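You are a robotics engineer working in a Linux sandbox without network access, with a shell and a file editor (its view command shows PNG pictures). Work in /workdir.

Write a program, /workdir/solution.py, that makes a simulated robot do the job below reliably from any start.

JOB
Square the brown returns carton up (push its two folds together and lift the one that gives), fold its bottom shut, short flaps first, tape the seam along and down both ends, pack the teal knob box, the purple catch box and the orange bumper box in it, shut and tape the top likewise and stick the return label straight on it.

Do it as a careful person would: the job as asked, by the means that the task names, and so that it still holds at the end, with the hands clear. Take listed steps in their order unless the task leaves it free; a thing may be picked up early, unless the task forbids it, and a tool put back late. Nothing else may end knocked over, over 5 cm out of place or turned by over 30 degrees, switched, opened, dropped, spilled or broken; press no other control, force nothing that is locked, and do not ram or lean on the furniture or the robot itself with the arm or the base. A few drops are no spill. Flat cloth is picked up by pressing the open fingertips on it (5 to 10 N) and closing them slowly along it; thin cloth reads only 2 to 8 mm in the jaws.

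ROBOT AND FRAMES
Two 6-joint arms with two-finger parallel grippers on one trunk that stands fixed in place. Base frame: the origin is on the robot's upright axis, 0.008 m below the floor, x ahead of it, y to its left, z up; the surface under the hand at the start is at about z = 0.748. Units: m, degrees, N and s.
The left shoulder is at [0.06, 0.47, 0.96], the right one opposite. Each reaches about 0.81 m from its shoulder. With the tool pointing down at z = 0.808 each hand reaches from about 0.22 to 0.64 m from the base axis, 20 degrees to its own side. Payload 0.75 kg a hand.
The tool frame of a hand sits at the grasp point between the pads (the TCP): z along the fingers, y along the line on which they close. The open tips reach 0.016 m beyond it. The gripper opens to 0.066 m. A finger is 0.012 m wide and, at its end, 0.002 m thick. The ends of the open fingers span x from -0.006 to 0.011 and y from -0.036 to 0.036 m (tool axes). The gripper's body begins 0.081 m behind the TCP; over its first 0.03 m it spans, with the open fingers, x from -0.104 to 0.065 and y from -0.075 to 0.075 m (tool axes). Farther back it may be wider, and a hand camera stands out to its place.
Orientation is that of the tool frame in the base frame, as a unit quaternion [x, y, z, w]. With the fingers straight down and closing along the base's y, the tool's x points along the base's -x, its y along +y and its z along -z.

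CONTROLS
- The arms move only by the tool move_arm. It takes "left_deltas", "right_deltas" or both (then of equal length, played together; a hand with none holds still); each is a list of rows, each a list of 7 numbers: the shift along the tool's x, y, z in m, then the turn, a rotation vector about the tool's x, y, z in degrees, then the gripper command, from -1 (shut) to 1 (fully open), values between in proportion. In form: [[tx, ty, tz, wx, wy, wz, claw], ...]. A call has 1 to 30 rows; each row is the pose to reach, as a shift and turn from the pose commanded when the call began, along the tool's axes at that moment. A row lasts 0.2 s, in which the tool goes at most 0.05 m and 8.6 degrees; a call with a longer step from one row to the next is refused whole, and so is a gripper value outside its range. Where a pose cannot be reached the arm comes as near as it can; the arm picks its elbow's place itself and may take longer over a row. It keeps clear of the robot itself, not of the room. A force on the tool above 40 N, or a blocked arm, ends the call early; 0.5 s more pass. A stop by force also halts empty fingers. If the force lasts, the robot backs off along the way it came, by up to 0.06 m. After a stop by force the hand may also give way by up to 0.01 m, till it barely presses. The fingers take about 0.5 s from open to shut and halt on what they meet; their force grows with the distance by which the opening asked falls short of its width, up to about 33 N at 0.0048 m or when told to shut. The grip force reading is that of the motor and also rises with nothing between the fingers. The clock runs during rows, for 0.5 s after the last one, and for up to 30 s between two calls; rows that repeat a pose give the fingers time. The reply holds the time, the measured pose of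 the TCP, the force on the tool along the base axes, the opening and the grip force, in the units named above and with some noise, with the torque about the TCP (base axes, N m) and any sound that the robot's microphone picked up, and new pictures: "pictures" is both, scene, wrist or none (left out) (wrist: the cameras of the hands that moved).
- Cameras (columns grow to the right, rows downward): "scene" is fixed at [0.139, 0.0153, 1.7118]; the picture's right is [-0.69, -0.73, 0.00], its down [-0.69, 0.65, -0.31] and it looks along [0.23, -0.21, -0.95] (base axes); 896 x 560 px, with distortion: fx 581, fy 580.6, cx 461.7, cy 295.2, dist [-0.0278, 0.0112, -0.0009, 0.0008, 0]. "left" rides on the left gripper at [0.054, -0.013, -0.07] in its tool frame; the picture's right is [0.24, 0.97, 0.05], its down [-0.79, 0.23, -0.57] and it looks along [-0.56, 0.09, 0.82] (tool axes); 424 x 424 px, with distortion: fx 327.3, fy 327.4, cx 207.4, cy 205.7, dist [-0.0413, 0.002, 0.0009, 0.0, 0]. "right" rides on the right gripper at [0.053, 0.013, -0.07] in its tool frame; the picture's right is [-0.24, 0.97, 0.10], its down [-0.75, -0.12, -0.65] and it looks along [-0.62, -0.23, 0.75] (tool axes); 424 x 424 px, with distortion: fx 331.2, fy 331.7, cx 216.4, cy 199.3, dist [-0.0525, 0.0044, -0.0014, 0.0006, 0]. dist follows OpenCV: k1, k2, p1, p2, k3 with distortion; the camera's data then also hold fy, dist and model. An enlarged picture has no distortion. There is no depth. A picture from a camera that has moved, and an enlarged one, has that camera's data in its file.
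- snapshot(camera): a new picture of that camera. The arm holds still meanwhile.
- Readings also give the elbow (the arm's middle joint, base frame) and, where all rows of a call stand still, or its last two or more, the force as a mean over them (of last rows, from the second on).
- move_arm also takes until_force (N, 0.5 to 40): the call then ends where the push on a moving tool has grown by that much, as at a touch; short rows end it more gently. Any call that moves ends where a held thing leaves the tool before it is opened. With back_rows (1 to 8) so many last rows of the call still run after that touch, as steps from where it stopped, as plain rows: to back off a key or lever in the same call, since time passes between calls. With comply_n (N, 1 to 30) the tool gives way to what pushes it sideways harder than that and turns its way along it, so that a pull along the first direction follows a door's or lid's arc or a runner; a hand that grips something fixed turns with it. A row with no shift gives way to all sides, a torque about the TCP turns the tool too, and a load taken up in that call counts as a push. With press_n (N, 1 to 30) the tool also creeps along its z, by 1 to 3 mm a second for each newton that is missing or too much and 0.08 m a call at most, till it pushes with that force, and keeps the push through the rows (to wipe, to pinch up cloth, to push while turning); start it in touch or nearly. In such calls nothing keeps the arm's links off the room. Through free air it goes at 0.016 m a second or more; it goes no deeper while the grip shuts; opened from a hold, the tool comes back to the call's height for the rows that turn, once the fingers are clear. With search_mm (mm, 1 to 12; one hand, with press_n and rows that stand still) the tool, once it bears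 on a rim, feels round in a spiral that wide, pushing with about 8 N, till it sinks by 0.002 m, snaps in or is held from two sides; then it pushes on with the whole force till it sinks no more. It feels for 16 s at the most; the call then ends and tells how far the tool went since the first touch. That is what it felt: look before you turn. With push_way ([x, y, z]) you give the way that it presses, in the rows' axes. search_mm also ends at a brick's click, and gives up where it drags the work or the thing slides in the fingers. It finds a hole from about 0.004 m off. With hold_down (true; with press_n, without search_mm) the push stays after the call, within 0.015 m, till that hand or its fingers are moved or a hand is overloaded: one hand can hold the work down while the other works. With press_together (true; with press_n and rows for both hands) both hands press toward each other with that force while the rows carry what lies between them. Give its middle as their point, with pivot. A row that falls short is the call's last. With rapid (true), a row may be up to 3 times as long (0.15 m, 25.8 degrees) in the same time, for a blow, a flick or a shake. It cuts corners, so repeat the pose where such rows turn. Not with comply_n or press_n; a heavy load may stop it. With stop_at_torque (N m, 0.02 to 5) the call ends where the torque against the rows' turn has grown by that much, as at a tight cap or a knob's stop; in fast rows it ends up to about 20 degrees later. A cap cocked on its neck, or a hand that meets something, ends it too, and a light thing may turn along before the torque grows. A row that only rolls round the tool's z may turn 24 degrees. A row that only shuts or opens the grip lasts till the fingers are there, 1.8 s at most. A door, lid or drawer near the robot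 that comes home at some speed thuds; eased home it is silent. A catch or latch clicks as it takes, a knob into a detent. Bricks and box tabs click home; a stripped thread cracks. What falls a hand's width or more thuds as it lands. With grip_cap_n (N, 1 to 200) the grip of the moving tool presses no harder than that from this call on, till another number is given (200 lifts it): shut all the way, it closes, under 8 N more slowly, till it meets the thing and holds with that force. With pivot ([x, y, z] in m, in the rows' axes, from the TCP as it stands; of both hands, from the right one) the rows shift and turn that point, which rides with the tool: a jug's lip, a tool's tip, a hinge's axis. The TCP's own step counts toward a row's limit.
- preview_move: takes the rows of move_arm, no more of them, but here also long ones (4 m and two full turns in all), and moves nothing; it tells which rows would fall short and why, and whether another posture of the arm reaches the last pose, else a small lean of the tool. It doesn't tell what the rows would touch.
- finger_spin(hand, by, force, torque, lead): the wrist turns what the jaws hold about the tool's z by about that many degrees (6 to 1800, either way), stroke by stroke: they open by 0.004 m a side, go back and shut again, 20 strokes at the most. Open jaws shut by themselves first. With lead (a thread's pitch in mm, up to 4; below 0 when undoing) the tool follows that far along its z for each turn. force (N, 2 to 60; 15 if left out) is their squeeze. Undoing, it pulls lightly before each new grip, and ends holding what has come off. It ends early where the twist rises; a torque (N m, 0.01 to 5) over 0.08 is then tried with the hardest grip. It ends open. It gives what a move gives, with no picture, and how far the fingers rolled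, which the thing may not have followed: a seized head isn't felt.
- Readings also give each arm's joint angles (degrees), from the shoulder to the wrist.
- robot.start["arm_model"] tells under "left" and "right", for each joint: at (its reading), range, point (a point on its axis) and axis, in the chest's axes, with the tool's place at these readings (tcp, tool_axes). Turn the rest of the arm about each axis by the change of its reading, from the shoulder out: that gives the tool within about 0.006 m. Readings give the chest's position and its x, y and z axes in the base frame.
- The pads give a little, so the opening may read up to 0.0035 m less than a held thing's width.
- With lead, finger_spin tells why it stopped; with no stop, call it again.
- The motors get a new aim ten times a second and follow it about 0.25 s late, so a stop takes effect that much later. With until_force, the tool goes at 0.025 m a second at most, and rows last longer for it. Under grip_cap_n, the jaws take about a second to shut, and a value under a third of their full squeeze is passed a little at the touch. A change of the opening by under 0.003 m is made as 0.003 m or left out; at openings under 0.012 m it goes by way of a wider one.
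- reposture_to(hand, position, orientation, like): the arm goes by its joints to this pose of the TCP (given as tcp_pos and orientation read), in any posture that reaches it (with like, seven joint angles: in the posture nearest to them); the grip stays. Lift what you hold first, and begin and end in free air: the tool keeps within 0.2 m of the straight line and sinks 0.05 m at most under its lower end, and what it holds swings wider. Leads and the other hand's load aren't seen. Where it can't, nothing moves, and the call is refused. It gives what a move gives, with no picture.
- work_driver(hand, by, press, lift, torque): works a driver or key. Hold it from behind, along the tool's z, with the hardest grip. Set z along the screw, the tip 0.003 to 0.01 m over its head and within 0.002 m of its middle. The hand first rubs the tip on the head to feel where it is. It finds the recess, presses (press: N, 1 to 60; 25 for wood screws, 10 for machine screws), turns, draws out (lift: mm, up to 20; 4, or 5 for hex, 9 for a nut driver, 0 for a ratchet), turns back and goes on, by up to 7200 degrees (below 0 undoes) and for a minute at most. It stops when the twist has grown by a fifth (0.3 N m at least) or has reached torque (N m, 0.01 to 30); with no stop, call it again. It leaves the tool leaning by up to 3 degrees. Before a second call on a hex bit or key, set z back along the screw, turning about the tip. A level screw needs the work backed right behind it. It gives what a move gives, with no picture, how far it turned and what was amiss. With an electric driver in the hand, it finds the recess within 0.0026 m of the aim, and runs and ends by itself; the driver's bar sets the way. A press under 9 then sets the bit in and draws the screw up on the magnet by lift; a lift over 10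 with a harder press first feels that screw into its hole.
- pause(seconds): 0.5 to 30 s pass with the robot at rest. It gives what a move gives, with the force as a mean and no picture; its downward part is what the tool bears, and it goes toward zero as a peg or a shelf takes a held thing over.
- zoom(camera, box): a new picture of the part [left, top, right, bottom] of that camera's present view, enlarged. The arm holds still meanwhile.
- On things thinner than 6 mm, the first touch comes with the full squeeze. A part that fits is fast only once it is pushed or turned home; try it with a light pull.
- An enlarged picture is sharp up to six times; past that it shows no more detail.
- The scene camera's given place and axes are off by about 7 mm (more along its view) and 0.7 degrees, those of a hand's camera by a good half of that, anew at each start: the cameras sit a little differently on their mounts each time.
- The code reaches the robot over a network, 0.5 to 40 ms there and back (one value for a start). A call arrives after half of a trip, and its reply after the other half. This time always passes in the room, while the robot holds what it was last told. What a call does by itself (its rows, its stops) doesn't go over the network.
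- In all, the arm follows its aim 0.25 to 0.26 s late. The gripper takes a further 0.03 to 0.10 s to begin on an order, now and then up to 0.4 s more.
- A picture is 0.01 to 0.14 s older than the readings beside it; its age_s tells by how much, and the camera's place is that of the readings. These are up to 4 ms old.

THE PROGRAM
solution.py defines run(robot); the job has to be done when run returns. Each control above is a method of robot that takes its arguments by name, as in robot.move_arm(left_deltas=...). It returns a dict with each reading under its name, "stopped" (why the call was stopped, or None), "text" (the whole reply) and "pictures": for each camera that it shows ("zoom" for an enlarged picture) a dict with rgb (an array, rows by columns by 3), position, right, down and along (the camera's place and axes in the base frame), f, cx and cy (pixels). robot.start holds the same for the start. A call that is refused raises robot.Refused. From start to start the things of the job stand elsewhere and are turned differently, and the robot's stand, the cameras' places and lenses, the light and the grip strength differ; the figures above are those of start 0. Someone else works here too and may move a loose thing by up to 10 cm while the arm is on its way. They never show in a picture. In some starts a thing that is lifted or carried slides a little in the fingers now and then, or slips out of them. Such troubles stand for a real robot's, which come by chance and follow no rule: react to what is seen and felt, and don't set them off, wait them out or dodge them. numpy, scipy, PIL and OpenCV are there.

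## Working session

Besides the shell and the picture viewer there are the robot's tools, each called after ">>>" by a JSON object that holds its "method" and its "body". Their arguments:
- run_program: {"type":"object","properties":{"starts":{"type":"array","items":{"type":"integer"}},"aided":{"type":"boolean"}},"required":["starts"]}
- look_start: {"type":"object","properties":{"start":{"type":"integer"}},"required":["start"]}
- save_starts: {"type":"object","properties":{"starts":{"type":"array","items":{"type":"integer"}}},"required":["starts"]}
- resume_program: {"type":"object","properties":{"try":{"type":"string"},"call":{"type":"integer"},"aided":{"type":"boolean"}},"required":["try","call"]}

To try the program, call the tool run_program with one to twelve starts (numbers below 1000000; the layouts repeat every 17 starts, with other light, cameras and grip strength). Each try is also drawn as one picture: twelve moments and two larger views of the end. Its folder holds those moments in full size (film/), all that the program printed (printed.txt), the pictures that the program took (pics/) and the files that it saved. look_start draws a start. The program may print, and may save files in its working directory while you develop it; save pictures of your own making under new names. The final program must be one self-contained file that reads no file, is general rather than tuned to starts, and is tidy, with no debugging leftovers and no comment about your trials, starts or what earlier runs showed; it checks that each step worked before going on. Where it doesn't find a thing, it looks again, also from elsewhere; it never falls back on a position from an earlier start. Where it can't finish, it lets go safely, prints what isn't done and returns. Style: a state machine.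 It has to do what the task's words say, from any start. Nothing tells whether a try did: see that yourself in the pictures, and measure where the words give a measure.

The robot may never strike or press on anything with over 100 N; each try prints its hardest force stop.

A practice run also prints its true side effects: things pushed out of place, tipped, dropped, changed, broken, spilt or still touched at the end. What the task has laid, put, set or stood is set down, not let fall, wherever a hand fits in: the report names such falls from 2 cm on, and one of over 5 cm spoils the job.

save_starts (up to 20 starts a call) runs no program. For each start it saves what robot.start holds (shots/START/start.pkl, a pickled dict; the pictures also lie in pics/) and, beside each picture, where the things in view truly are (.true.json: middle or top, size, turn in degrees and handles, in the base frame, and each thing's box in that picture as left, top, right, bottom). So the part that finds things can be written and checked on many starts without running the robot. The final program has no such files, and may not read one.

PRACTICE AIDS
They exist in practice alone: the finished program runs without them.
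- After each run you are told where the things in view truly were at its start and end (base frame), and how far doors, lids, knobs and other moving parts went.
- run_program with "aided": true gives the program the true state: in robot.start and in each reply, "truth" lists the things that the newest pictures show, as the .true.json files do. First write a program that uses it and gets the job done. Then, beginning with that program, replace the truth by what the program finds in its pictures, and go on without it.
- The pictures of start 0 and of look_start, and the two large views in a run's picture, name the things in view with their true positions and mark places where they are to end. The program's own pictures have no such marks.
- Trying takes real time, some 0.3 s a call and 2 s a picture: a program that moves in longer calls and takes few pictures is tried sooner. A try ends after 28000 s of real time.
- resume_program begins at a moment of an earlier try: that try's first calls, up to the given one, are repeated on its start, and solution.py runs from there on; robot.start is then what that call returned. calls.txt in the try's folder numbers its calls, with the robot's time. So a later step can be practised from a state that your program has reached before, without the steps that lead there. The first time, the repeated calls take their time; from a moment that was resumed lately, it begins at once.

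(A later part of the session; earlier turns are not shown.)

```bash
cd /workdir; RUNS='110*' python3 exp/t_ends.py; ls v/ends*; cat runs/110_start799/printed.txt | head -60; python3 ed.py free_hands way_along
```

```text
runs/110_start797 [303, 325, 634, 639, 644, 704] [325, 704]
runs/110_start798 [286, 291, 296, 346, 350, 365, 666, 671, 677, 723] [365, 723]
runs/110_start799 [257, 261] [261]
runs/110_start800 [281, 286, 291, 345, 349, 665] [349, 665]
runs/110_start801 [288, 292, 620, 625, 630, 687] [292, 687]
runs/110_start802 [289, 297, 607] [297, 607]
runs/110_start804 [309, 313, 646] [313, 646]
runs/110_start806 [346, 352, 357, 406, 410, 761, 904] [410, 761, 904]
runs/110_start808 [299, 303, 677, 682, 687, 738] [303, 738]
runs/110_start809 [404, 409, 414, 538, 542, 900] [542, 900]
runs/110_start810 [306, 311, 317, 365, 369, 658] [369, 658]
runs/110_start812 [286, 290, 597] [290, 597]
v/ends0.jpg
v/ends1.jpg
v/ends2.jpg
Setback in PACK: the teal knob box has come to lie out of the right hand's reach
Setback in RECOVER: a move is beyond the right arm's reach
Setback in RECOVER: a move is beyond the right arm's reach
Setback in RECOVER: a move is beyond the right arm's reach
Setback in RECOVER: a move is beyond the right arm's reach
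Setback in RECOVER: a move is beyond the right arm's reach
Setback in RECOVER: a move is beyond the right arm's reach
Setback in RECOVER: a move is beyond the right arm's reach
Setback in RECOVER: a move is beyond the right arm's reach
Setback in RECOVER: a move is beyond the right arm's reach
Setback in RECOVER: a move is beyond the right arm's reach
Setback in RECOVER: a move is beyond the right arm's reach
Setback in RECOVER: a move is beyond the right arm's reach
Setback in RECOVER: a move is beyond the right arm's reach
Setback in RECOVER: a move is beyond the right arm's reach
Setback in RECOVER: a move is beyond the right arm's reach
Setback in RECOVER: a move is beyond the right arm's reach
Setback in RECOVER: a move is beyond the right arm's reach
Setback in RECOVER: a move is beyond the right arm's reach
Setback in RECOVER: a move is beyond the right arm's reach
Not done: packing the teal knob box, packing the purple catch box, packing the orange bumper box, taping the top shut, sticking the return label on straight
    def free_hands(self):
        """Sets the carton down, notes what has been dropped, and takes the hands up out of the work."""
        mover = self.mover
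        carrying = [hand for hand in HANDS if mover.arms[hand].cargo.name == CARTON and mover.holding(hand)]
        if carrying:
            mover.let_down(carrying)
        for hand, arm in mover.arms.items():
            mover.anchor(hand)
            name = arm.cargo.name
            if name and not mover.holding(hand):
                if name != CARTON:
                    (place, axes), thing = arm.pose, self.things[name]
                    thing.params = np.r_[(place + axes @ arm.cargo.centre)[:2], thing.params[2:]]
                arm.cargo = EMPTY
                self.note(name)
            if arm.cargo is EMPTY:
                mover.shift(**{hand: 0.008 * Z})
                mover.grip(hand, OPEN if mover.opening(hand) > 0.001 else SHUT, grip_cap_n=200)
        for hand, arm in mover.arms.items():
            backs = [moved(arm.waypoint, 0.005 * Z - by * arm.pose[1][:, 2] * (arm.cargo is EMPTY))
                     for by in (0.05, 0.02)]
            rises = [[back, moved(back, up * Z)] for back in backs for up in (0.01, 0.03, 0.07, 0.12, 0.17)]
            if mover.clearance(hand, arm.q) < SAFE_GAP:
                mover.go(0.08, **{hand: easiest(rises, lambda path: mover.ease(hand, path[1:]))[0]})

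    def way_along(self, path):
        """The joint angles at each of some closely spaced waypoints, the first being where the arm is."""
        for straight in (0, 12):
            q = np.array(self.follow(self.q, path, straight))
            if self.margin(q).min() >= min(self.margin(q[0]) - 0.5, 0):
                return q
            LOG("reach", self.hand, q[self.margin(q).argmin()], self.margin(q).argmin(), len(q))
        raise Setback(f"a move is beyond the {self.hand} arm's reach")
```

```bash
cd /workdir; cat src/p9c_job.py; wc src/*.py solution.py
```

```text
# ---------------------------------------------------------------- the job

MOST_SETBACKS = 9  # in one state before the job is given up
MOST_VISITS = 25  # to one state for one task
MOST_MOVES = 9  # of the carton toward one spot
SQUARING, BOTTOM, TURNING, TOP = "squaring up", "taping the bottom shut", "turning over", "taping the top shut"
WORDING = {LABEL: f"sticking the {LABEL} on straight", **{name: f"packing the {name}" for name in BOXES}}


class State(enum.Enum):
    SURVEY = enum.auto()
    MAKE_ROOM = enum.auto()
    OPEN_UP = enum.auto()
    OVERFOLD = enum.auto()
    CHECK_SQUARE = enum.auto()
    SET_IN_PLACE = enum.auto()
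    SPREAD_LONG = enum.auto()
    FOLD_SHORT = enum.auto()
    CREASE_SHORT = enum.auto()
    FOLD_LONG = enum.auto()
    TAKE_GUN = enum.auto()
    TAPE = enum.auto()
    RETURN_GUN = enum.auto()
    CHECK_TAPE = enum.auto()
    TURN_OVER = enum.auto()
    PACK = enum.auto()
    TAKE_LABEL = enum.auto()
    STICK_LABEL = enum.auto()
    RUB_LABEL = enum.auto()
    RECOVER = enum.auto()
    WITHDRAW = enum.auto()
    DONE = enum.auto()


class Job:
    """The state machine. Each state has a method of its name that returns the next state.

    A state that finds that its step has not worked raises Setback; it is then begun anew by way of RECOVER.
    """

    def __init__(self, robot):
        self.mover = Mover(robot)
        self.bench = Bench(self.mover)
        self.to_do = [SQUARING, BOTTOM, TURNING, *BOXES, TOP, LABEL]
        self.flaps, self.taping = SHORT_FLAPS + LONG_FLAPS, Taping()  # still to be folded and taped on this side
        self.spot, self.moves = None, 0  # where the carton is to stand for the next task; its moves toward there
        self.gun_home = self.gun_left_at = None
        self.interrupted = State.SURVEY
        self.visits, self.setbacks = Counter(), Counter()

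    @property
    def carton(self):
        return self.bench.things[CARTON]

    def step(self, state):
        """A state as it is used for the present task."""
        return state, len(self.to_do)

    def in_place(self):
        """Whether the carton stands where the next task can be done."""
        if self.carton.posture != self.spot.posture:
            return False
        enough = min(0.35, 0.45 - 0.08 * self.moves)
        return alike(self.carton.params, self.spot.params, 0.8) or self.to_do[0] != TURNING and min(
            standing_ease(self.bench, self.carton), work_ease(self.mover, self.carton)) > enough

    def next_work(self):
        """The state that goes on with the carton once it stands in place."""
        if self.to_do[0] not in (BOTTOM, TOP):
            return State.TURN_OVER if self.to_do[0] == TURNING else State.PACK
        if not self.flaps:
            return State.TAKE_GUN
        if self.flaps[0] in LONG_FLAPS:
            return State.FOLD_LONG
        if self.carton.flaps[self.flaps[0]] >= HALF_FOLDED:
            return State.CREASE_SHORT
        caught = self.setbacks[self.step(State.FOLD_SHORT)] > self.visits[self.step(State.SPREAD_LONG)]
        return State.SPREAD_LONG if caught and max(self.carton.flaps[LONG_FLAPS]) > 0.5 else State.FOLD_SHORT

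    def holds(self, name):
        return any(arm.cargo.name == name for arm in self.mover.arms.values())

    def advance(self, state):
        """Carries out a state and returns the next one."""
        self.visits[self.step(state)] += state not in (State.RECOVER, State.WITHDRAW)
        try:
            require(self.visits[self.step(state)] <= MOST_VISITS, "the work does not get on")
            return getattr(self, state.name.lower())()
        except Exception as trouble:  # whatever it is, the hands are to let go safely
            return self.set_back(state, trouble)

    def set_back(self, state, trouble):
        """Counts a setback; after too many in one step, the job is wound up."""
        print(f"Setback in {state.name}: {trouble}")
        if state is not State.RECOVER:
            self.interrupted = state
        self.setbacks[self.step(self.interrupted)] += 1
        if self.setbacks[self.step(self.interrupted)] > MOST_SETBACKS:
            if self.interrupted is State.WITHDRAW:
                return State.DONE
            self.interrupted = State.WITHDRAW
        return State.RECOVER

    def survey(self):
        for hand in HANDS:
            self.mover.anchor(hand)
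        self.bench.survey(self.setbacks[self.step(State.SURVEY)])
        self.gun_home = self.gun_left_at = self.bench.things[GUN].params
        LOG("edge", self.bench.edge)
        return State.MAKE_ROOM

    def make_room(self):
        bench = self.bench
        goal = place_to_open(bench)
        LOG("drag", (goal - bench.things[FLAT].params)[:2])
        clear_boxes(bench, opening_room(self.mover, goal))
        if np.linalg.norm(goal - bench.things[FLAT].params) > 0.01:
            drag_flat(bench, goal)
        return State.OPEN_UP

    def open_up(self):
        pop_open(self.bench, (0, -0.0012, 0.0006)[self.setbacks[self.step(State.OPEN_UP)] % 3])
        return State.OVERFOLD

    def overfold(self):
        bend_creases_on(self.bench)
        return State.CHECK_SQUARE

    def check_square(self):
        if abs(self.carton.corner - 90) > 12:
            return State.OPEN_UP
        self.to_do.remove(SQUARING)
        return State.SET_IN_PLACE

    def set_in_place(self):
        bench, carton, task = self.bench, self.carton, self.to_do[0]
        if self.spot is None:
            posture = BOTTOM_UP if task == BOTTOM else UPRIGHT
            self.spot = turning_spot(bench, carton) if task == TURNING else work_spot(bench, posture)
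            self.moves = 0
        if self.in_place():
            return self.next_work()
        self.moves += 1
        require(self.moves <= MOST_MOVES, "the carton does not come to stand where it should")
        if task in (BOTTOM, TEAL) and not better_slid(self.mover, carton, self.spot):
            stand = next_stand(bench, self.spot)
            make_way(bench, stand, self.spot)
            carry_by_flap(bench, stand)
        else:
            room = sliding_room(carton, self.spot) + turning_room(self.spot) * (task == TURNING)
            clear_boxes(bench, room, [name for name in BOXES if name in self.to_do])
            slide(bench, self.spot)
        return State.SET_IN_PLACE

    def spread_long(self):
        spread_flaps(self.bench)
        return State.SET_IN_PLACE

    def fold_short(self):
        fold_flap(self.bench, self.flaps[0])
        return State.SET_IN_PLACE

    def crease_short(self):
        enough = CREASED[self.flaps[0]] - 2 * self.setbacks[self.step(State.CREASE_SHORT)]
        require(crease_flap(self.bench, self.flaps[0]) >= enough, "a short flap has sprung back")
        self.flaps.pop(0)
        return State.SET_IN_PLACE

    def fold_long(self):
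        fold_flap(self.bench, self.flaps[0])
        self.flaps.pop(0)
        return State.SET_IN_PLACE

    def take_gun(self):
        if not self.holds(GUN):
            grip_gun(self.bench)
            found = self.bench.things[GUN].params
            if self.gun_left_at is not None and not alike(found, self.gun_left_at):
                self.gun_home = found  # someone else has given it a new place
            self.gun_left_at = None
            lift_gun(self.bench)
        return State.TAPE if self.taping.to_do else State.RETURN_GUN

    def tape(self):
        if not self.holds(GUN):
            return State.TAKE_GUN
        if self.in_place():
            tape_seam(self.bench, self.taping)
        return State.RETURN_GUN

    def return_gun(self):
        if self.holds(GUN):
            lay_gun(self.bench, self.gun_home)
        found = self.bench.look(GUN, [RIGHT]).params
        if not alike(found, self.gun_home, 1.8):
            return State.TAKE_GUN
        self.gun_left_at = found
        return State.CHECK_TAPE

    def check_tape(self):
        if self.taping.to_do:
            return State.SET_IN_PLACE
        self.taping.to_do = missing_strokes(self.bench, self.taping, self.setbacks[self.step(State.CHECK_TAPE)])
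        require(not self.taping.to_do, "some tape is missing")
        self.flaps, self.taping, self.spot = SHORT_FLAPS + LONG_FLAPS, Taping(), None
        return State.SET_IN_PLACE if self.to_do.pop(0) == BOTTOM else State.TAKE_LABEL

    def turn_over(self):
        if self.in_place():
            clear_boxes(self.bench, turning_room(self.carton))
            turn_over(self.bench)
        if self.carton.posture == UPRIGHT:
            self.to_do.remove(TURNING)
            self.spot = None
        return State.SET_IN_PLACE

    def pack(self):
        pack_box(self.bench, self.bench.things[self.to_do[0]])
        self.to_do.pop(0)
        return State.PACK if self.to_do[0] in BOXES else State.FOLD_SHORT

    def take_label(self):
        take_label(self.bench)
        return State.STICK_LABEL

    def stick_label(self):
        if not self.holds(LABEL):
            return State.TAKE_LABEL
        stick_label(self.bench)
        return State.RUB_LABEL

    def rub_label(self):
        if abs(rub_label(self.bench)) < 5:
            self.to_do.remove(LABEL)
        return State.WITHDRAW

    def recover(self):
        carried = {hand: arm.cargo.name for hand, arm in self.mover.arms.items() if arm.cargo.name in BOXES}
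        self.bench.free_hands()
        for hand, name in carried.items():
            if self.holds(name):
                put_box_back(self.bench, hand)
            with contextlib.suppress(Setback):  # it may have fallen into the carton
                self.bench.look(name, step_back=True)
        if self.interrupted is not State.WITHDRAW:
            self.bench.find_carton()
        if self.interrupted in (State.OPEN_UP, State.OVERFOLD):
            return State.CHECK_SQUARE if CARTON in self.bench.things else State.MAKE_ROOM
        if self.interrupted in (State.SPREAD_LONG, State.FOLD_SHORT, State.CREASE_SHORT, State.FOLD_LONG, State.PACK):
            return State.SET_IN_PLACE
        return self.interrupted

    def withdraw(self):
        if self.holds(GUN):
            lay_gun(self.bench, self.gun_home)
        for hand, arm in self.mover.arms.items():
            if arm.cargo is not EMPTY:
                self.mover.let_down([hand])
                self.bench.free_hands()
        self.bench.park()
        return State.DONE


   156    664   9526 src/dev0.py
    86    725   5479 src/harness.py
   220   1128   8086 src/p1_geometry.py
   395   2206  19544 src/p2_motion.py
   210   1273  11246 src/p3_cameras.py
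   157    996   8064 src/p4_fitting.py
   224   1363  11138 src/p5_things.py
   367   2164  18775 src/p6_bench.py
   572   3652  29309 src/p7_carton.py
   271   1717  13979 src/p8_boxes.py
   286   1848  14861 src/p9_tape.py
   119    757   6139 src/p9b_label.py
   263    942  10371 src/p9c_job.py
     6     26    231 src/q_run.py
  3051  17894 149518 solution.py
  6383  37355 316266 total
```

View /workdir/v/ends0.jpg

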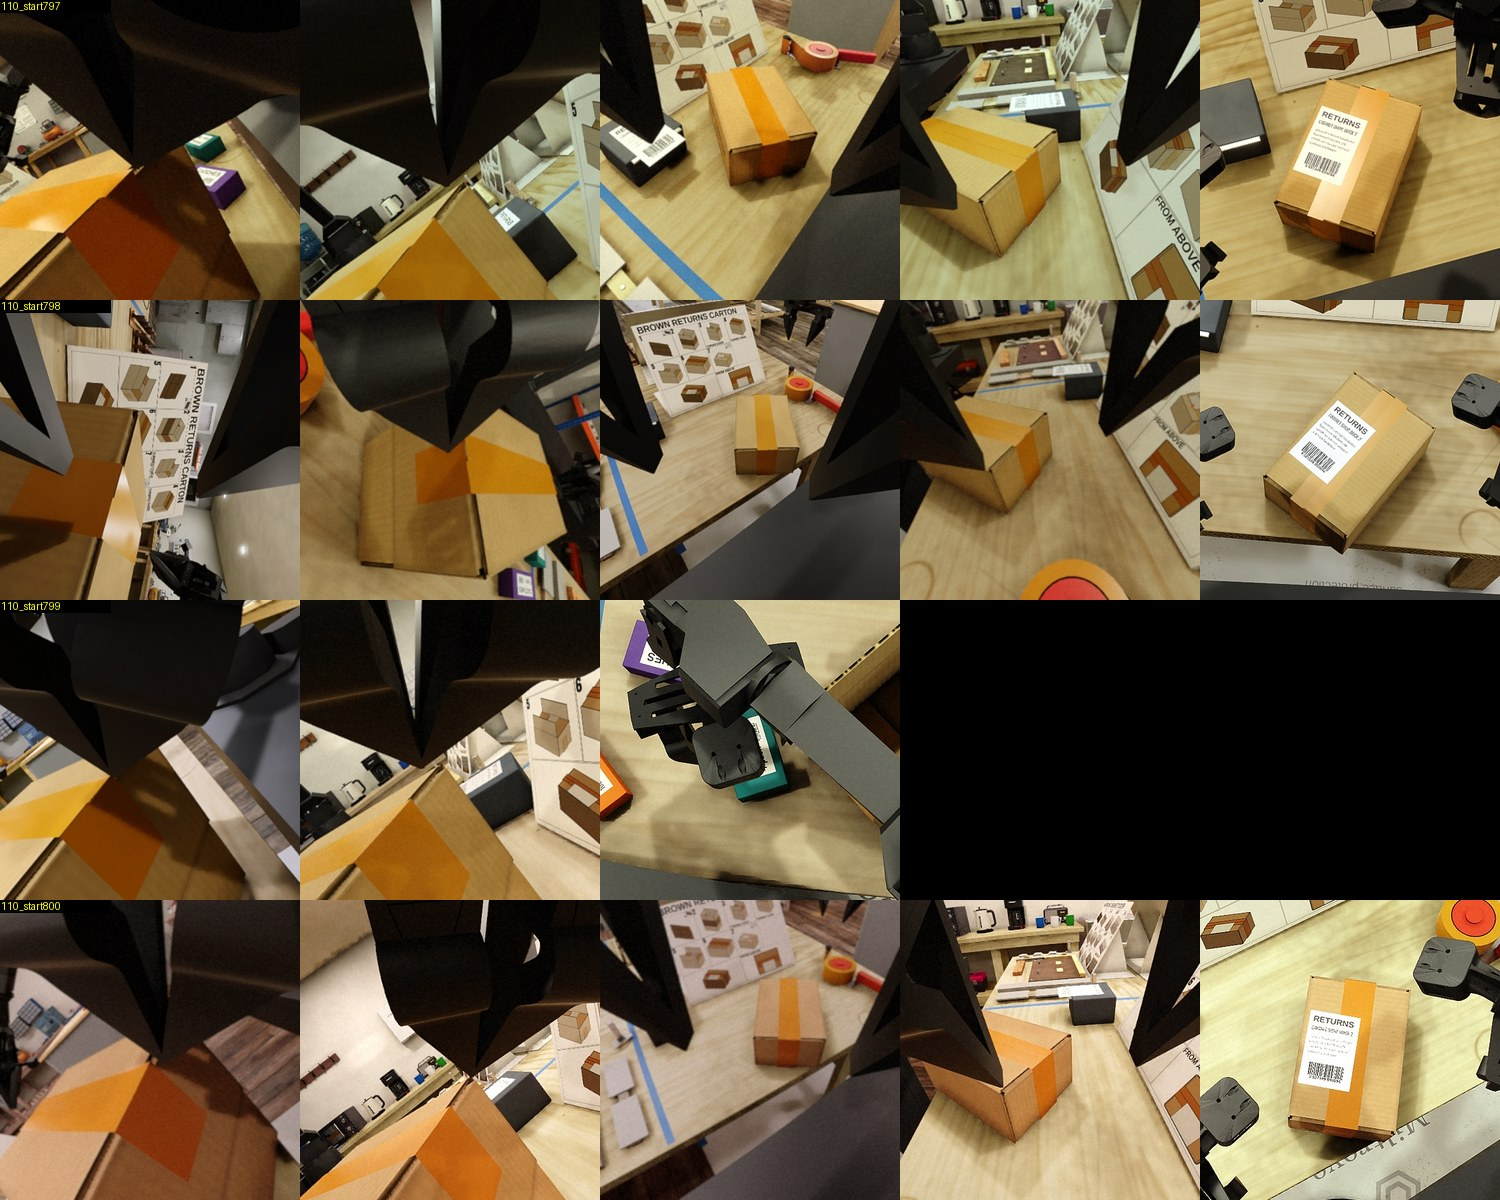

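View /workdir/v/ends1.jpg

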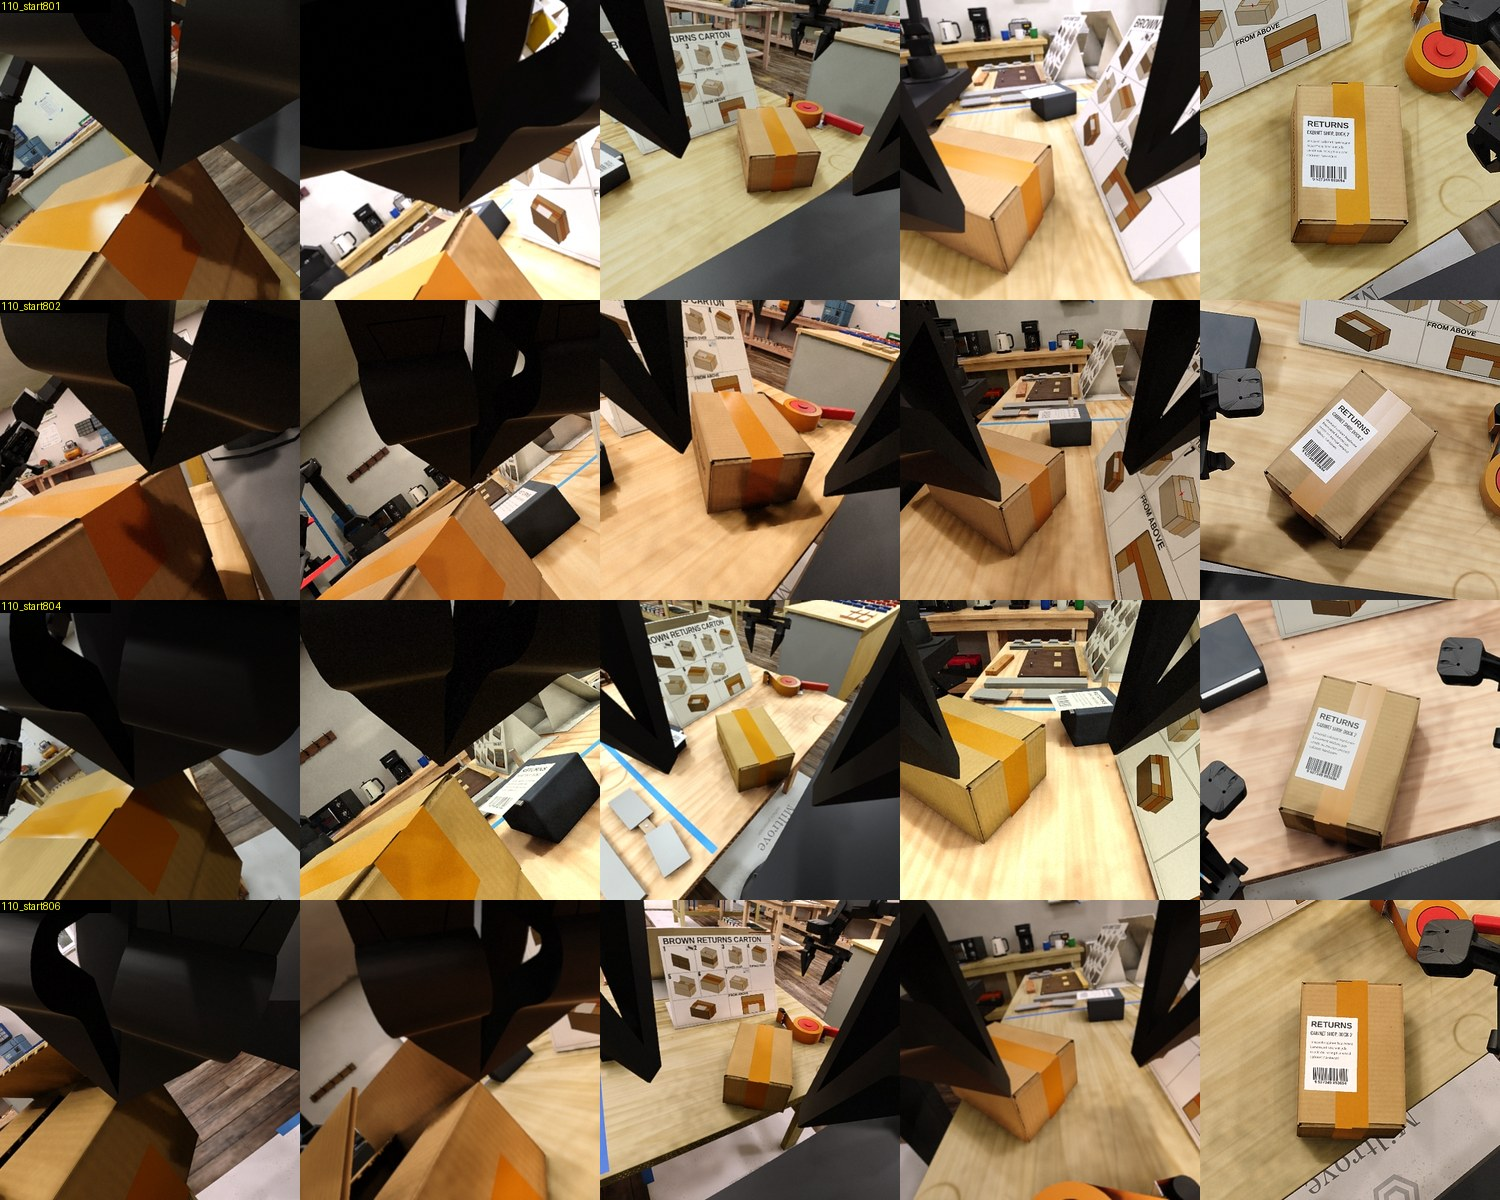

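View /workdir/v/ends2.jpg

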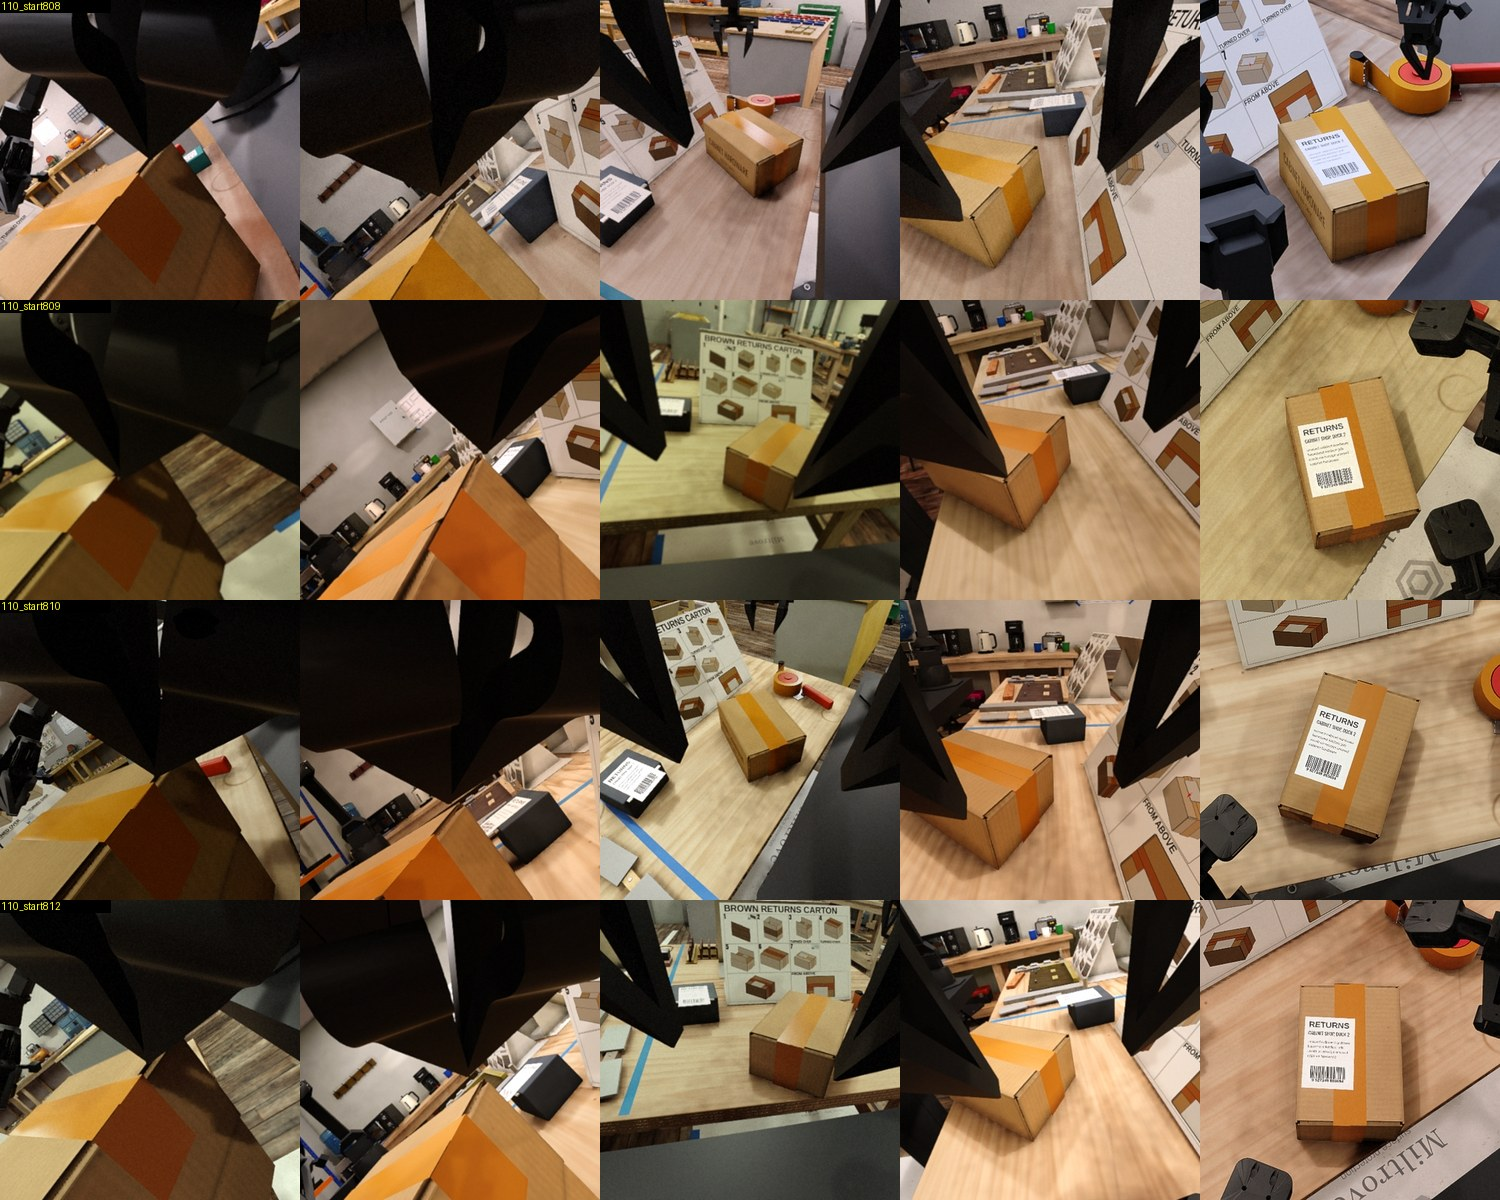

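```bash
cd /workdir; cat src/p2_motion.py; ls runs/110_start799; tail -45 runs/110_start799/calls.txt | cut -c1-220
```

```text
# ---------------------------------------------------------------- motion

ROW_TIME = 0.2
JOINT_STEP = vec(5, 4.5, 6, 10, 8, 10)  # degrees per row through free air
SAFE_GAP = 0.03
MOST_LAG = 0.045  # a hand that trails its command by much more counts as blocked
NOUGHT = np.zeros(3)
OPEN, SHUT = 1.0, -1.0

# Where a hand's fingertips are to be, how it is turned, its claw, the force that it exerts and,
# where that matters, the sign of its wrist's bend.
Waypoint = namedtuple("Waypoint", "place axes claw force bend", defaults=[NOUGHT, 0])

# What a hand holds: its name, width and weight and, in the hand's axes, its covering balls, its centre
# of mass, the point with which it presses and a direction that must not come to point downward.
Cargo = namedtuple("Cargo", "name width weight balls centre nose upside", defaults=[NOUGHT] * 3)
EMPTY = Cargo(None, 0, 0, NO_BALLS)


def require(condition, trouble):
    if not condition:
        raise Setback(trouble)


def moved(waypoint, by):
    """The waypoint shifted and relieved of its force."""
    return Waypoint(waypoint.place + by, waypoint.axes, waypoint.claw)


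def line(start, end, count):
    """Evenly spaced waypoints after `start` and up to `end`."""
    shares = np.arange(1, count + 1)[:, None] / count
    turns = start.axes @ to_matrix(shares * to_vector(start.axes.T @ end.axes))
    return [Waypoint(start.place + share * (end.place - start.place), axes, end.claw,
                     start.force + share * (end.force - start.force)) for share, axes in zip(shares, turns)]


def rows_needed(start, end, speed):
    return math.ceil(max(np.linalg.norm(end.place - start.place) / (speed * ROW_TIME),
                         np.linalg.norm(end.force - start.force) / 2, angle_between(start.axes, end.axes) / 6, 1))


def rows_apart(q, other_q):
    return np.linalg.norm((q - other_q) / JOINT_STEP, axis=-1)


def joint_line(start, end):
    return np.linspace(start, end, int(2 * rows_apart(start, end)) + 2)


def claw_for(opening):
    return min(opening / 0.033 - 1, OPEN)


class Arm:
    """One arm: its calibration, what it was last told and what it holds."""

    def __init__(self, hand):
        self.hand = hand
        self.offset = np.zeros(6)  # true joint angles less the read ones
        self.mount = np.zeros(6)  # shift and turn of its camera from the stated place
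        self.sense = np.zeros(6)  # the way each joint last moved
        self.claw, self.force = OPEN, NOUGHT
        self.cargo = EMPTY
        self.q = None  # true joint angles that it is meant to have
        self.sent = None  # TCP pose that the robot holds as its command

    @property
    def pose(self):
        return forward(self.hand, self.q)

    @property
    def waypoint(self):
        return Waypoint(*self.pose, self.claw, self.force)

    def nose(self, q):
        place, axes = forward(self.hand, q)
        return place + axes @ self.cargo.nose

    def margin(self, q):
        """Degrees left to the nearest joint limit."""
        read = q - self.offset
        return np.minimum(read - JOINT_LOW, JOINT_HIGH - read).min(-1)

    def follow(self, q, path, straight=0):
        """The joint angles at each of some closely spaced waypoints, going on from q.

        Within so many degrees of `straight`, the wrist bends on through instead of the forearm rolling round.
        """
        joints = []
        for waypoint in path:
            joints.append(nearest(inverse(self.hand, waypoint.place, waypoint.axes), q))
            q = joints[-1] if abs(joints[-1][4]) >= straight else q
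        return joints

    def way_along(self, path):
        """The joint angles at each of some closely spaced waypoints, the first being where the arm is."""
        for straight in (0, 12):
            q = np.array(self.follow(self.q, path, straight))
            if self.margin(q).min() >= min(self.margin(q[0]) - 0.5, 0):
                return q
            LOG("reach", self.hand, q[self.margin(q).argmin()], self.margin(q).argmin(), len(q))
        raise Setback(f"a move is beyond the {self.hand} arm's reach")

    def postures(self, path):
        """The joint angles at each waypoint, with the wrist bent the way that suits the whole path."""
        q = [inverse(self.hand, path[0].place, path[0].axes)]
        for start, end in zip(path, path[1:]):
            q += self.follow(q[-1], [end])
            if abs(q[-1][3] - q[-2][3]) > 30 or q[-1][4] * q[-2][4] < 0:
                q[-1] = self.follow(q[-2], line(start, end, rows_needed(start, end, 0.07)))[-1]
        q = np.array(q)
        other = other_wrist(q[0]) + (q - q[0]) * (1, 1, 1, 1, -1, 1)
        if path[0].bend:
            return q if path[0].bend > 0 else other
        return max(q, other, key=lambda way: min(self.margin(way).min(), 30) - abs(way[0] - self.q).sum() / 60)

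    def ready_for(self, path):
        """Whether the arm is at the start of a path, with its wrist bent the right way."""
        place, axes = self.pose
        return (np.linalg.norm(path[0].place - place) < 0.02 and angle_between(path[0].axes, axes) < 12
                and abs(self.postures(path)[0] - self.q).max() < 90)

    def balls(self, q=None, claw=None):
        return arm_balls(self.hand, self.q if q is None else q,
                         self.claw if claw is None else claw, self.cargo.balls)

    def strained(self):
        """The joint angles to aim at, so that the soft joints bear the cargo and exert the force."""
        place, axes = self.pose
        return (self.q + deflection(self.hand, self.q, place + axes @ self.cargo.centre, self.cargo.weight * Z)
                + deflection(self.hand, self.q, self.nose(self.q), self.force))

    def rows(self, steps):
        """Rows for move_arm that bring the arm truly to each (q, claw, force) in turn."""
        origin, origin_axes = self.sent
        rows = []
        for step in steps:
            before = self.strained()
            self.q, self.claw, self.force = step
            self.sense = np.clip(self.sense + (self.strained() - before) / 0.3, -1, 1)
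            place, axes = forward(self.hand, self.strained() + friction_lead(self.q, self.sense) - self.offset)
            last, last_axes = self.sent
            place, axes = self.sent = (last + limited(place - TIPS_PAST_TCP * axes[:, 2] - last, 0.049),
                                       last_axes @ to_matrix(limited(to_vector(last_axes.T @ axes), 8.5)))
            rows.append(np.r_[(place - origin) @ origin_axes, to_vector(origin_axes.T @ axes), self.claw].tolist())
        return rows


class Mover:
    """Moves both arms, along straight lines or on planned paths round the known obstacles."""

    def __init__(self, robot):
        self.robot = robot
        self.reading = robot.start
        self.arms = {hand: Arm(hand) for hand in HANDS}
        self.obstacles = {"shoulder plate": [SHOULDER_PLATE]}
        self.sounds = []

    def read_pose(self, hand):
        axes = Rotation.from_quat(self.reading[hand + "_orientation"]).as_matrix()
        return vec(*self.reading[hand + "_tcp_pos"]), axes

    def read_joints(self, hand):
        place, axes = self.read_pose(hand)
        return nearest(inverse(hand, place + TIPS_PAST_TCP * axes[:, 2], axes),
                       MIRROR[hand] * np.delete(self.reading[hand + "_joint angles"], 2))

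    def true_joints(self, hand):
        return self.read_joints(hand) + self.arms[hand].offset

    def true_pose(self, hand):
        return forward(hand, self.true_joints(hand))

    def error(self, hand):
        """How far the fingertips, or the nose of what they hold, are from where they are meant to be."""
        arm = self.arms[hand]
        return arm.nose(self.true_joints(hand)) - arm.nose(arm.q)

    def closing_in(self):
        """How much nearer to each other the hands are than their waypoints."""
        return (self.error(LEFT) - self.error(RIGHT)) @ unit(self.arms[RIGHT].pose[0] - self.arms[LEFT].pose[0])

    def push(self, hand):
        """What share of its sideways force a hand truly exerts, told by how far its soft waist has given."""
        arm = self.arms[hand]
        return 1 + (arm.q - self.true_joints(hand))[0] / deflection(hand, arm.q, arm.pose[0], arm.force)[0]

    def corrected(self, hand, path):
        """Waypoints shifted so as to make up for how far a hand now hangs off its own."""
        return [waypoint._replace(place=waypoint.place - 0.8 * self.error(hand)) for waypoint in path]

    def opening(self, hand):
        return self.reading[hand + "_gripper_width"]

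    def squeeze(self, hand):
        return self.reading[hand + "_grasp_force"]

    def empty(self, hands):
        return [hand for hand in hands if self.arms[hand].cargo is EMPTY]

    def holding(self, hand):
        width = self.arms[hand].cargo.width
        return width - min(0.006, 0.7 * width) <= self.opening(hand) < max(width + 0.008, 0.02)

    def check_hold(self, hand):
        require(self.holding(hand), f"the {self.arms[hand].cargo.name} is not in the fingers")

    def adopt(self, hand):
        """Takes the measured pose as the commanded one, as the robot does after a stop."""
        arm = self.arms[hand]
        arm.sent, arm.q = self.read_pose(hand), self.true_joints(hand)
        arm.sense, arm.force = np.zeros(6), NOUGHT

    def anchor(self, hand):
        """Commands the present pose outright, so that later rows have a known origin."""
        for _ in range(4):
            self.adopt(hand)
            try:
                self.reading = self.robot.reposture_to(
                    hand=hand, position=list(self.reading[hand + "_tcp_pos"]),
                    orientation=list(self.reading[hand + "_orientation"]),
                    like=list(self.reading[hand + "_joint angles"]))
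                return
            except self.robot.Refused:  # the hand is too near the robot's body
                away = (0.008 * (X + Z) @ self.read_pose(hand)[1]).tolist()
                self.reading = self.robot.move_arm(**{hand + "_deltas": [[*away, 0, 0, 0, self.arms[hand].claw]] * 2})

    def play(self, steps, hold=1, tries=3, **options):
        """Plays a list of (q, claw, force) for each hand named, one row apiece."""
        length = max(map(len, steps.values())) + hold
        steps = {hand: s + s[-1:] * (length - len(s)) for hand, s in steps.items()}
        for first in range(0, length, 30):
            rows = {hand + "_deltas": self.arms[hand].rows(s[first:first + 30]) for hand, s in steps.items()}
            self.reading = self.robot.move_arm(**rows, **options)
            self.sounds += str(self.reading.get("heard") or "").replace(",", " ").split()
            if self.reading["stopped"]:
                for hand in steps:
                    self.adopt(hand)
                raise Setback(f"the move was stopped: {self.reading['stopped']}")
            if short := re.search(r"out of reach.*?row (\d+)", self.reading["text"]):
                done = min(first + int(short[1]), length - 1)
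                return self.play_on({hand: s[done:] for hand, s in steps.items()}, tries - 1)
        for hand in steps:
            self.arms[hand].q = nearest(self.arms[hand].q, self.true_joints(hand))

    def play_on(self, steps, tries):
        """Takes up the steps that were left when a row fell short."""
        for hand in steps:
            self.anchor(hand)
        if tries and all(rows_apart(self.arms[hand].q, s[0][0]) < 8 or abs(s[0][0][4]) < 15
                         for hand, s in steps.items()):
            self.play({hand: [(q, *s[0][1:]) for q in joint_line(self.arms[hand].q, s[0][0])] + s
                       for hand, s in steps.items()}, 0, tries)
        else:
            require(all(np.linalg.norm(forward(hand, s[-1][0])[0] - self.arms[hand].pose[0]) < 0.012
                        for hand, s in steps.items()), "a move fell short")

    def go(self, speed=0.12, hold=1, **paths):
        """Takes each hand named along straight lines through its waypoints, in step."""
        lines = {hand: [self.arms[hand].waypoint] for hand in paths}
        for ends in zip(*paths.values()):
            count = max(rows_needed(lines[hand][-1], end, speed) for hand, end in zip(paths, ends))
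            for hand, end in zip(paths, ends):
                lines[hand] += line(lines[hand][-1], end, count)
        joints = {hand: self.arms[hand].way_along(lines[hand]) for hand in paths}
        splits = np.ceil(np.max([abs(np.diff(q, axis=0)).max(1) for q in joints.values()], axis=0) / 10 + 1e-6)
        steps = {}
        for hand, q in joints.items():
            steps[hand] = [(part, waypoint.claw, waypoint.force)
                           for start, end, waypoint, split in zip(q, q[1:], lines[hand][1:], splits)
                           for part in np.linspace(start, end, int(split) + 1)[1:]]
        self.play(steps, hold)

    def shift(self, speed=0.12, hold=1, **shifts):
        self.go(speed, hold, **{hand: [moved(self.arms[hand].waypoint, by)] for hand, by in shifts.items()})

    def let_down(self, hands):
        """Lowers hands until what they hold rests on something."""
        for _ in range(30):
            starts = {hand: self.arms[hand].waypoint for hand in hands}
            self.go(0.06, **{hand: [start._replace(place=start.place - 0.01 * Z)] for hand, start in starts.items()})
            if np.mean([self.error(hand)[2] for hand in hands]) > 0.007:
                break
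        for hand in hands:
            self.arms[hand].cargo = EMPTY

    def change_wrist(self, hand, path):
        """Goes to the start of a path through the straight wrist, the cargo's nose taking the shortest way."""
        arm = self.arms[hand]
        route = joint_line(arm.q, arm.postures(path)[0])
        for q, target in zip(route, np.linspace(arm.nose(route[0]), arm.nose(route[-1]), len(route))):
            q[:3] = least_squares(lambda upper: arm.nose(np.r_[upper, q[3:]]) - target, q[:3]).x
        self.play({hand: [(q, arm.claw, NOUGHT) for q in route]})

    def grip(self, hand, claw, hold=3, **options):
        self.play({hand: [(self.arms[hand].q, claw, self.arms[hand].force)]}, hold, **options)

    def wait(self, seconds):
        self.reading = self.robot.pause(seconds=seconds)

    def clearance(self, hand, q, claw=None, ignore=(), other_q=None):
        """Least gap to the obstacles, and to the other arm unless "arm" is to be ignored."""
        centres, radii = self.arms[hand].balls(q, claw)
        gaps = [(distance_to(slab, centres) - radii).min(-1)
                for name, slabs in self.obstacles.items() if name not in ignore for slab in slabs]
        column = Slab(SHOULDER[hand] - 0.06 * Z, np.eye(3), vec(0.06, 0.06, 0.1))
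        gaps.append((distance_to(column, centres) - radii)[..., :-12].min(-1))
        if "arm" not in ignore:
            others, other_radii = self.arms[LEFT if hand == RIGHT else RIGHT].balls(other_q)
            apart = np.linalg.norm(centres[..., None, :] - others[..., None, :, :], axis=-1)
            gaps.append((apart - radii[:, None] - other_radii).min((-1, -2)))
        return np.min(gaps, axis=0)

    def ease(self, hand, path, ignore=()):
        """How easily a hand passes through waypoints: 1 with ample room, below 0 not at all."""
        q = self.arms[hand].postures(path)
        gaps = self.clearance(hand, q, max(waypoint.claw for waypoint in path), ("arm", *ignore))
        return min((self.arms[hand].margin(q).min() - 1) / 8, (q[:, 2].min() - 48) / 12,
                   0.45 + abs(q[:, 4]).min() / 50, gaps.min() / 0.015, 1)

    def plan(self, hand, goal, claw, other_q):
        """Joint angles, row by row, of a free route: random trees grown from both ends, then pulled taut."""
        arm = self.arms[hand]
        ends = np.array([arm.q, goal])
        end_gaps = self.clearance(hand, ends, claw, other_q=other_q) - 0.004
        random = np.random.default_rng(0)

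        def reached(start, end):
            way = joint_line(start, end)
            wanted = np.minimum((end_gaps + 0.004 * rows_apart(way[:, None], ends)).min(1), SAFE_GAP)
            free = self.clearance(hand, way, claw, other_q=other_q) > wanted
            free &= (forward(hand, way)[1] @ arm.cargo.upside)[:, 2] > -0.2
            return end if free.all() else way[max(free.argmin() - 2, 0)]

        def extend(tree, target):
            route = min(tree, key=lambda route: rows_apart(route[-1], target))
            tree.append(route + [reached(route[-1], target)])
            return tree[-1][-1]

        trees, target = ([[arm.q]], [[goal]]), goal
        for attempt in range(1, 500):
            meeting = extend(trees[1 - attempt % 2], target)
            if extend(trees[attempt % 2], meeting) is meeting:
                break
            spread = min(1 + attempt / 8, 7)
            target = arm.q + np.clip(random.uniform(-0.3, 1.3), 0, 1) * (goal - arm.q)
            target += random.normal(size=6) * random.uniform(0, spread) * JOINT_STEP
            target[1] -= random.uniform(0, 8 * spread)
            target = target.clip(JOINT_LOW + 8, JOINT_HIGH - 8)
        else:
            raise Setback(f"there is no free path for the {hand} arm")
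        corners = trees[0][-1] + trees[1][-1][-2::-1]
        route = np.vstack([joint_line(a, b) for a, b in zip(corners, corners[1:])])
        for _ in range(60 * (attempt > 1)):
            first, last = np.sort(random.integers(-4, len(route) + 4, 2)).clip(0, len(route) - 1)
            if (reached(route[first], route[last]) == route[last]).all():
                route = np.vstack([route[:first], joint_line(route[first], route[last]), route[last + 1:]])
        return self.paced(hand, route)

    @staticmethod
    def paced(hand, q):
        """Spreads rows over a path in joint space, easing in and out."""
        places, axes = forward(hand, q)
        effort = np.max([np.linalg.norm(np.diff(places, axis=0), axis=1) / 0.036,
                         [angle_between(a, b) / 6.5 for a, b in zip(axes, axes[1:])],
                         abs(np.diff(q, axis=0) / JOINT_STEP).max(1)], axis=0)
        done = np.r_[0, np.cumsum(effort + 1e-9)]
        pace = np.r_[0.4, np.ones(math.ceil(done[-1]) - 1), 0.5, 0.2]
        marks = np.cumsum(pace) / pace.sum() * done[-1]
        return np.column_stack([np.interp(marks, done, joint) for joint in q.T])

    def travel(self, hold=1, **paths):
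        """Takes each hand named to the start of its path on a free route; both at once where that is safe."""
        routes = {}
        for hand, path in paths.items():
            arm = self.arms[hand]
            goal = arm.postures(path)[0]
            if arm.margin(goal) < 0:
                LOG("reach", hand, goal)
                raise Setback(f"a place is beyond the {hand} arm's reach")
            other_q = next(iter(routes.values()))[-1] if routes else None
            routes[hand] = self.plan(hand, goal, max(path[0].claw, arm.claw), other_q)
        steps = {hand: [(q, paths[hand][0].claw, NOUGHT) for q in route] for hand, route in routes.items()}
        if len(routes) == 2:
            rows = np.arange(max(map(len, routes.values())))
            left, right = (routes[hand].take(rows, axis=0, mode="clip") for hand in HANDS)
            gaps = self.clearance(LEFT, left, ignore=self.obstacles, other_q=right)
            if gaps.min() < min(SAFE_GAP, gaps[0], gaps[-1]):
                first = next(iter(paths))
                self.play({first: steps.pop(first)}, 0)
        if steps:
            self.play(steps, hold)


calls.txt
film
film.png
pics
printed.txt
solution.py
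323 666.8 s reposture_to
324 667.5 s reposture_to
325 668.5 s move_arm
326 669.8 s move_arm
327 670.5 s reposture_to
328 671.3 s reposture_to
329 672.2 s move_arm
330 673.6 s move_arm
331 674.3 s reposture_to
332 675.1 s reposture_to
333 676.0 s move_arm
334 677.3 s move_arm
335 678.1 s reposture_to
336 678.8 s reposture_to
337 679.7 s move_arm
338 681.1 s move_arm
339 681.8 s reposture_to
340 682.8 s move_arm
341 684.1 s move_arm
342 684.9 s reposture_to
343 685.8 s move_arm
344 687.1 s move_arm
345 687.9 s reposture_to
346 688.6 s reposture_to
347 689.5 s move_arm
348 690.9 s move_arm
349 691.6 s reposture_to
350 692.4 s reposture_to
351 693.3 s move_arm
352 694.6 s move_arm
353 695.4 s reposture_to
354 696.3 s move_arm
355 697.6 s move_arm
356 698.4 s reposture_to
357 699.3 s move_arm
358 700.7 s move_arm
359 701.4 s reposture_to
360 702.2 s reposture_to
361 703.1 s move_arm
362 704.5 s move_arm
363 705.2 s reposture_to
364 705.9 s reposture_to
365 706.9 s move_arm
366 708.2 s move_arm
367 708.9 s reposture_to
```

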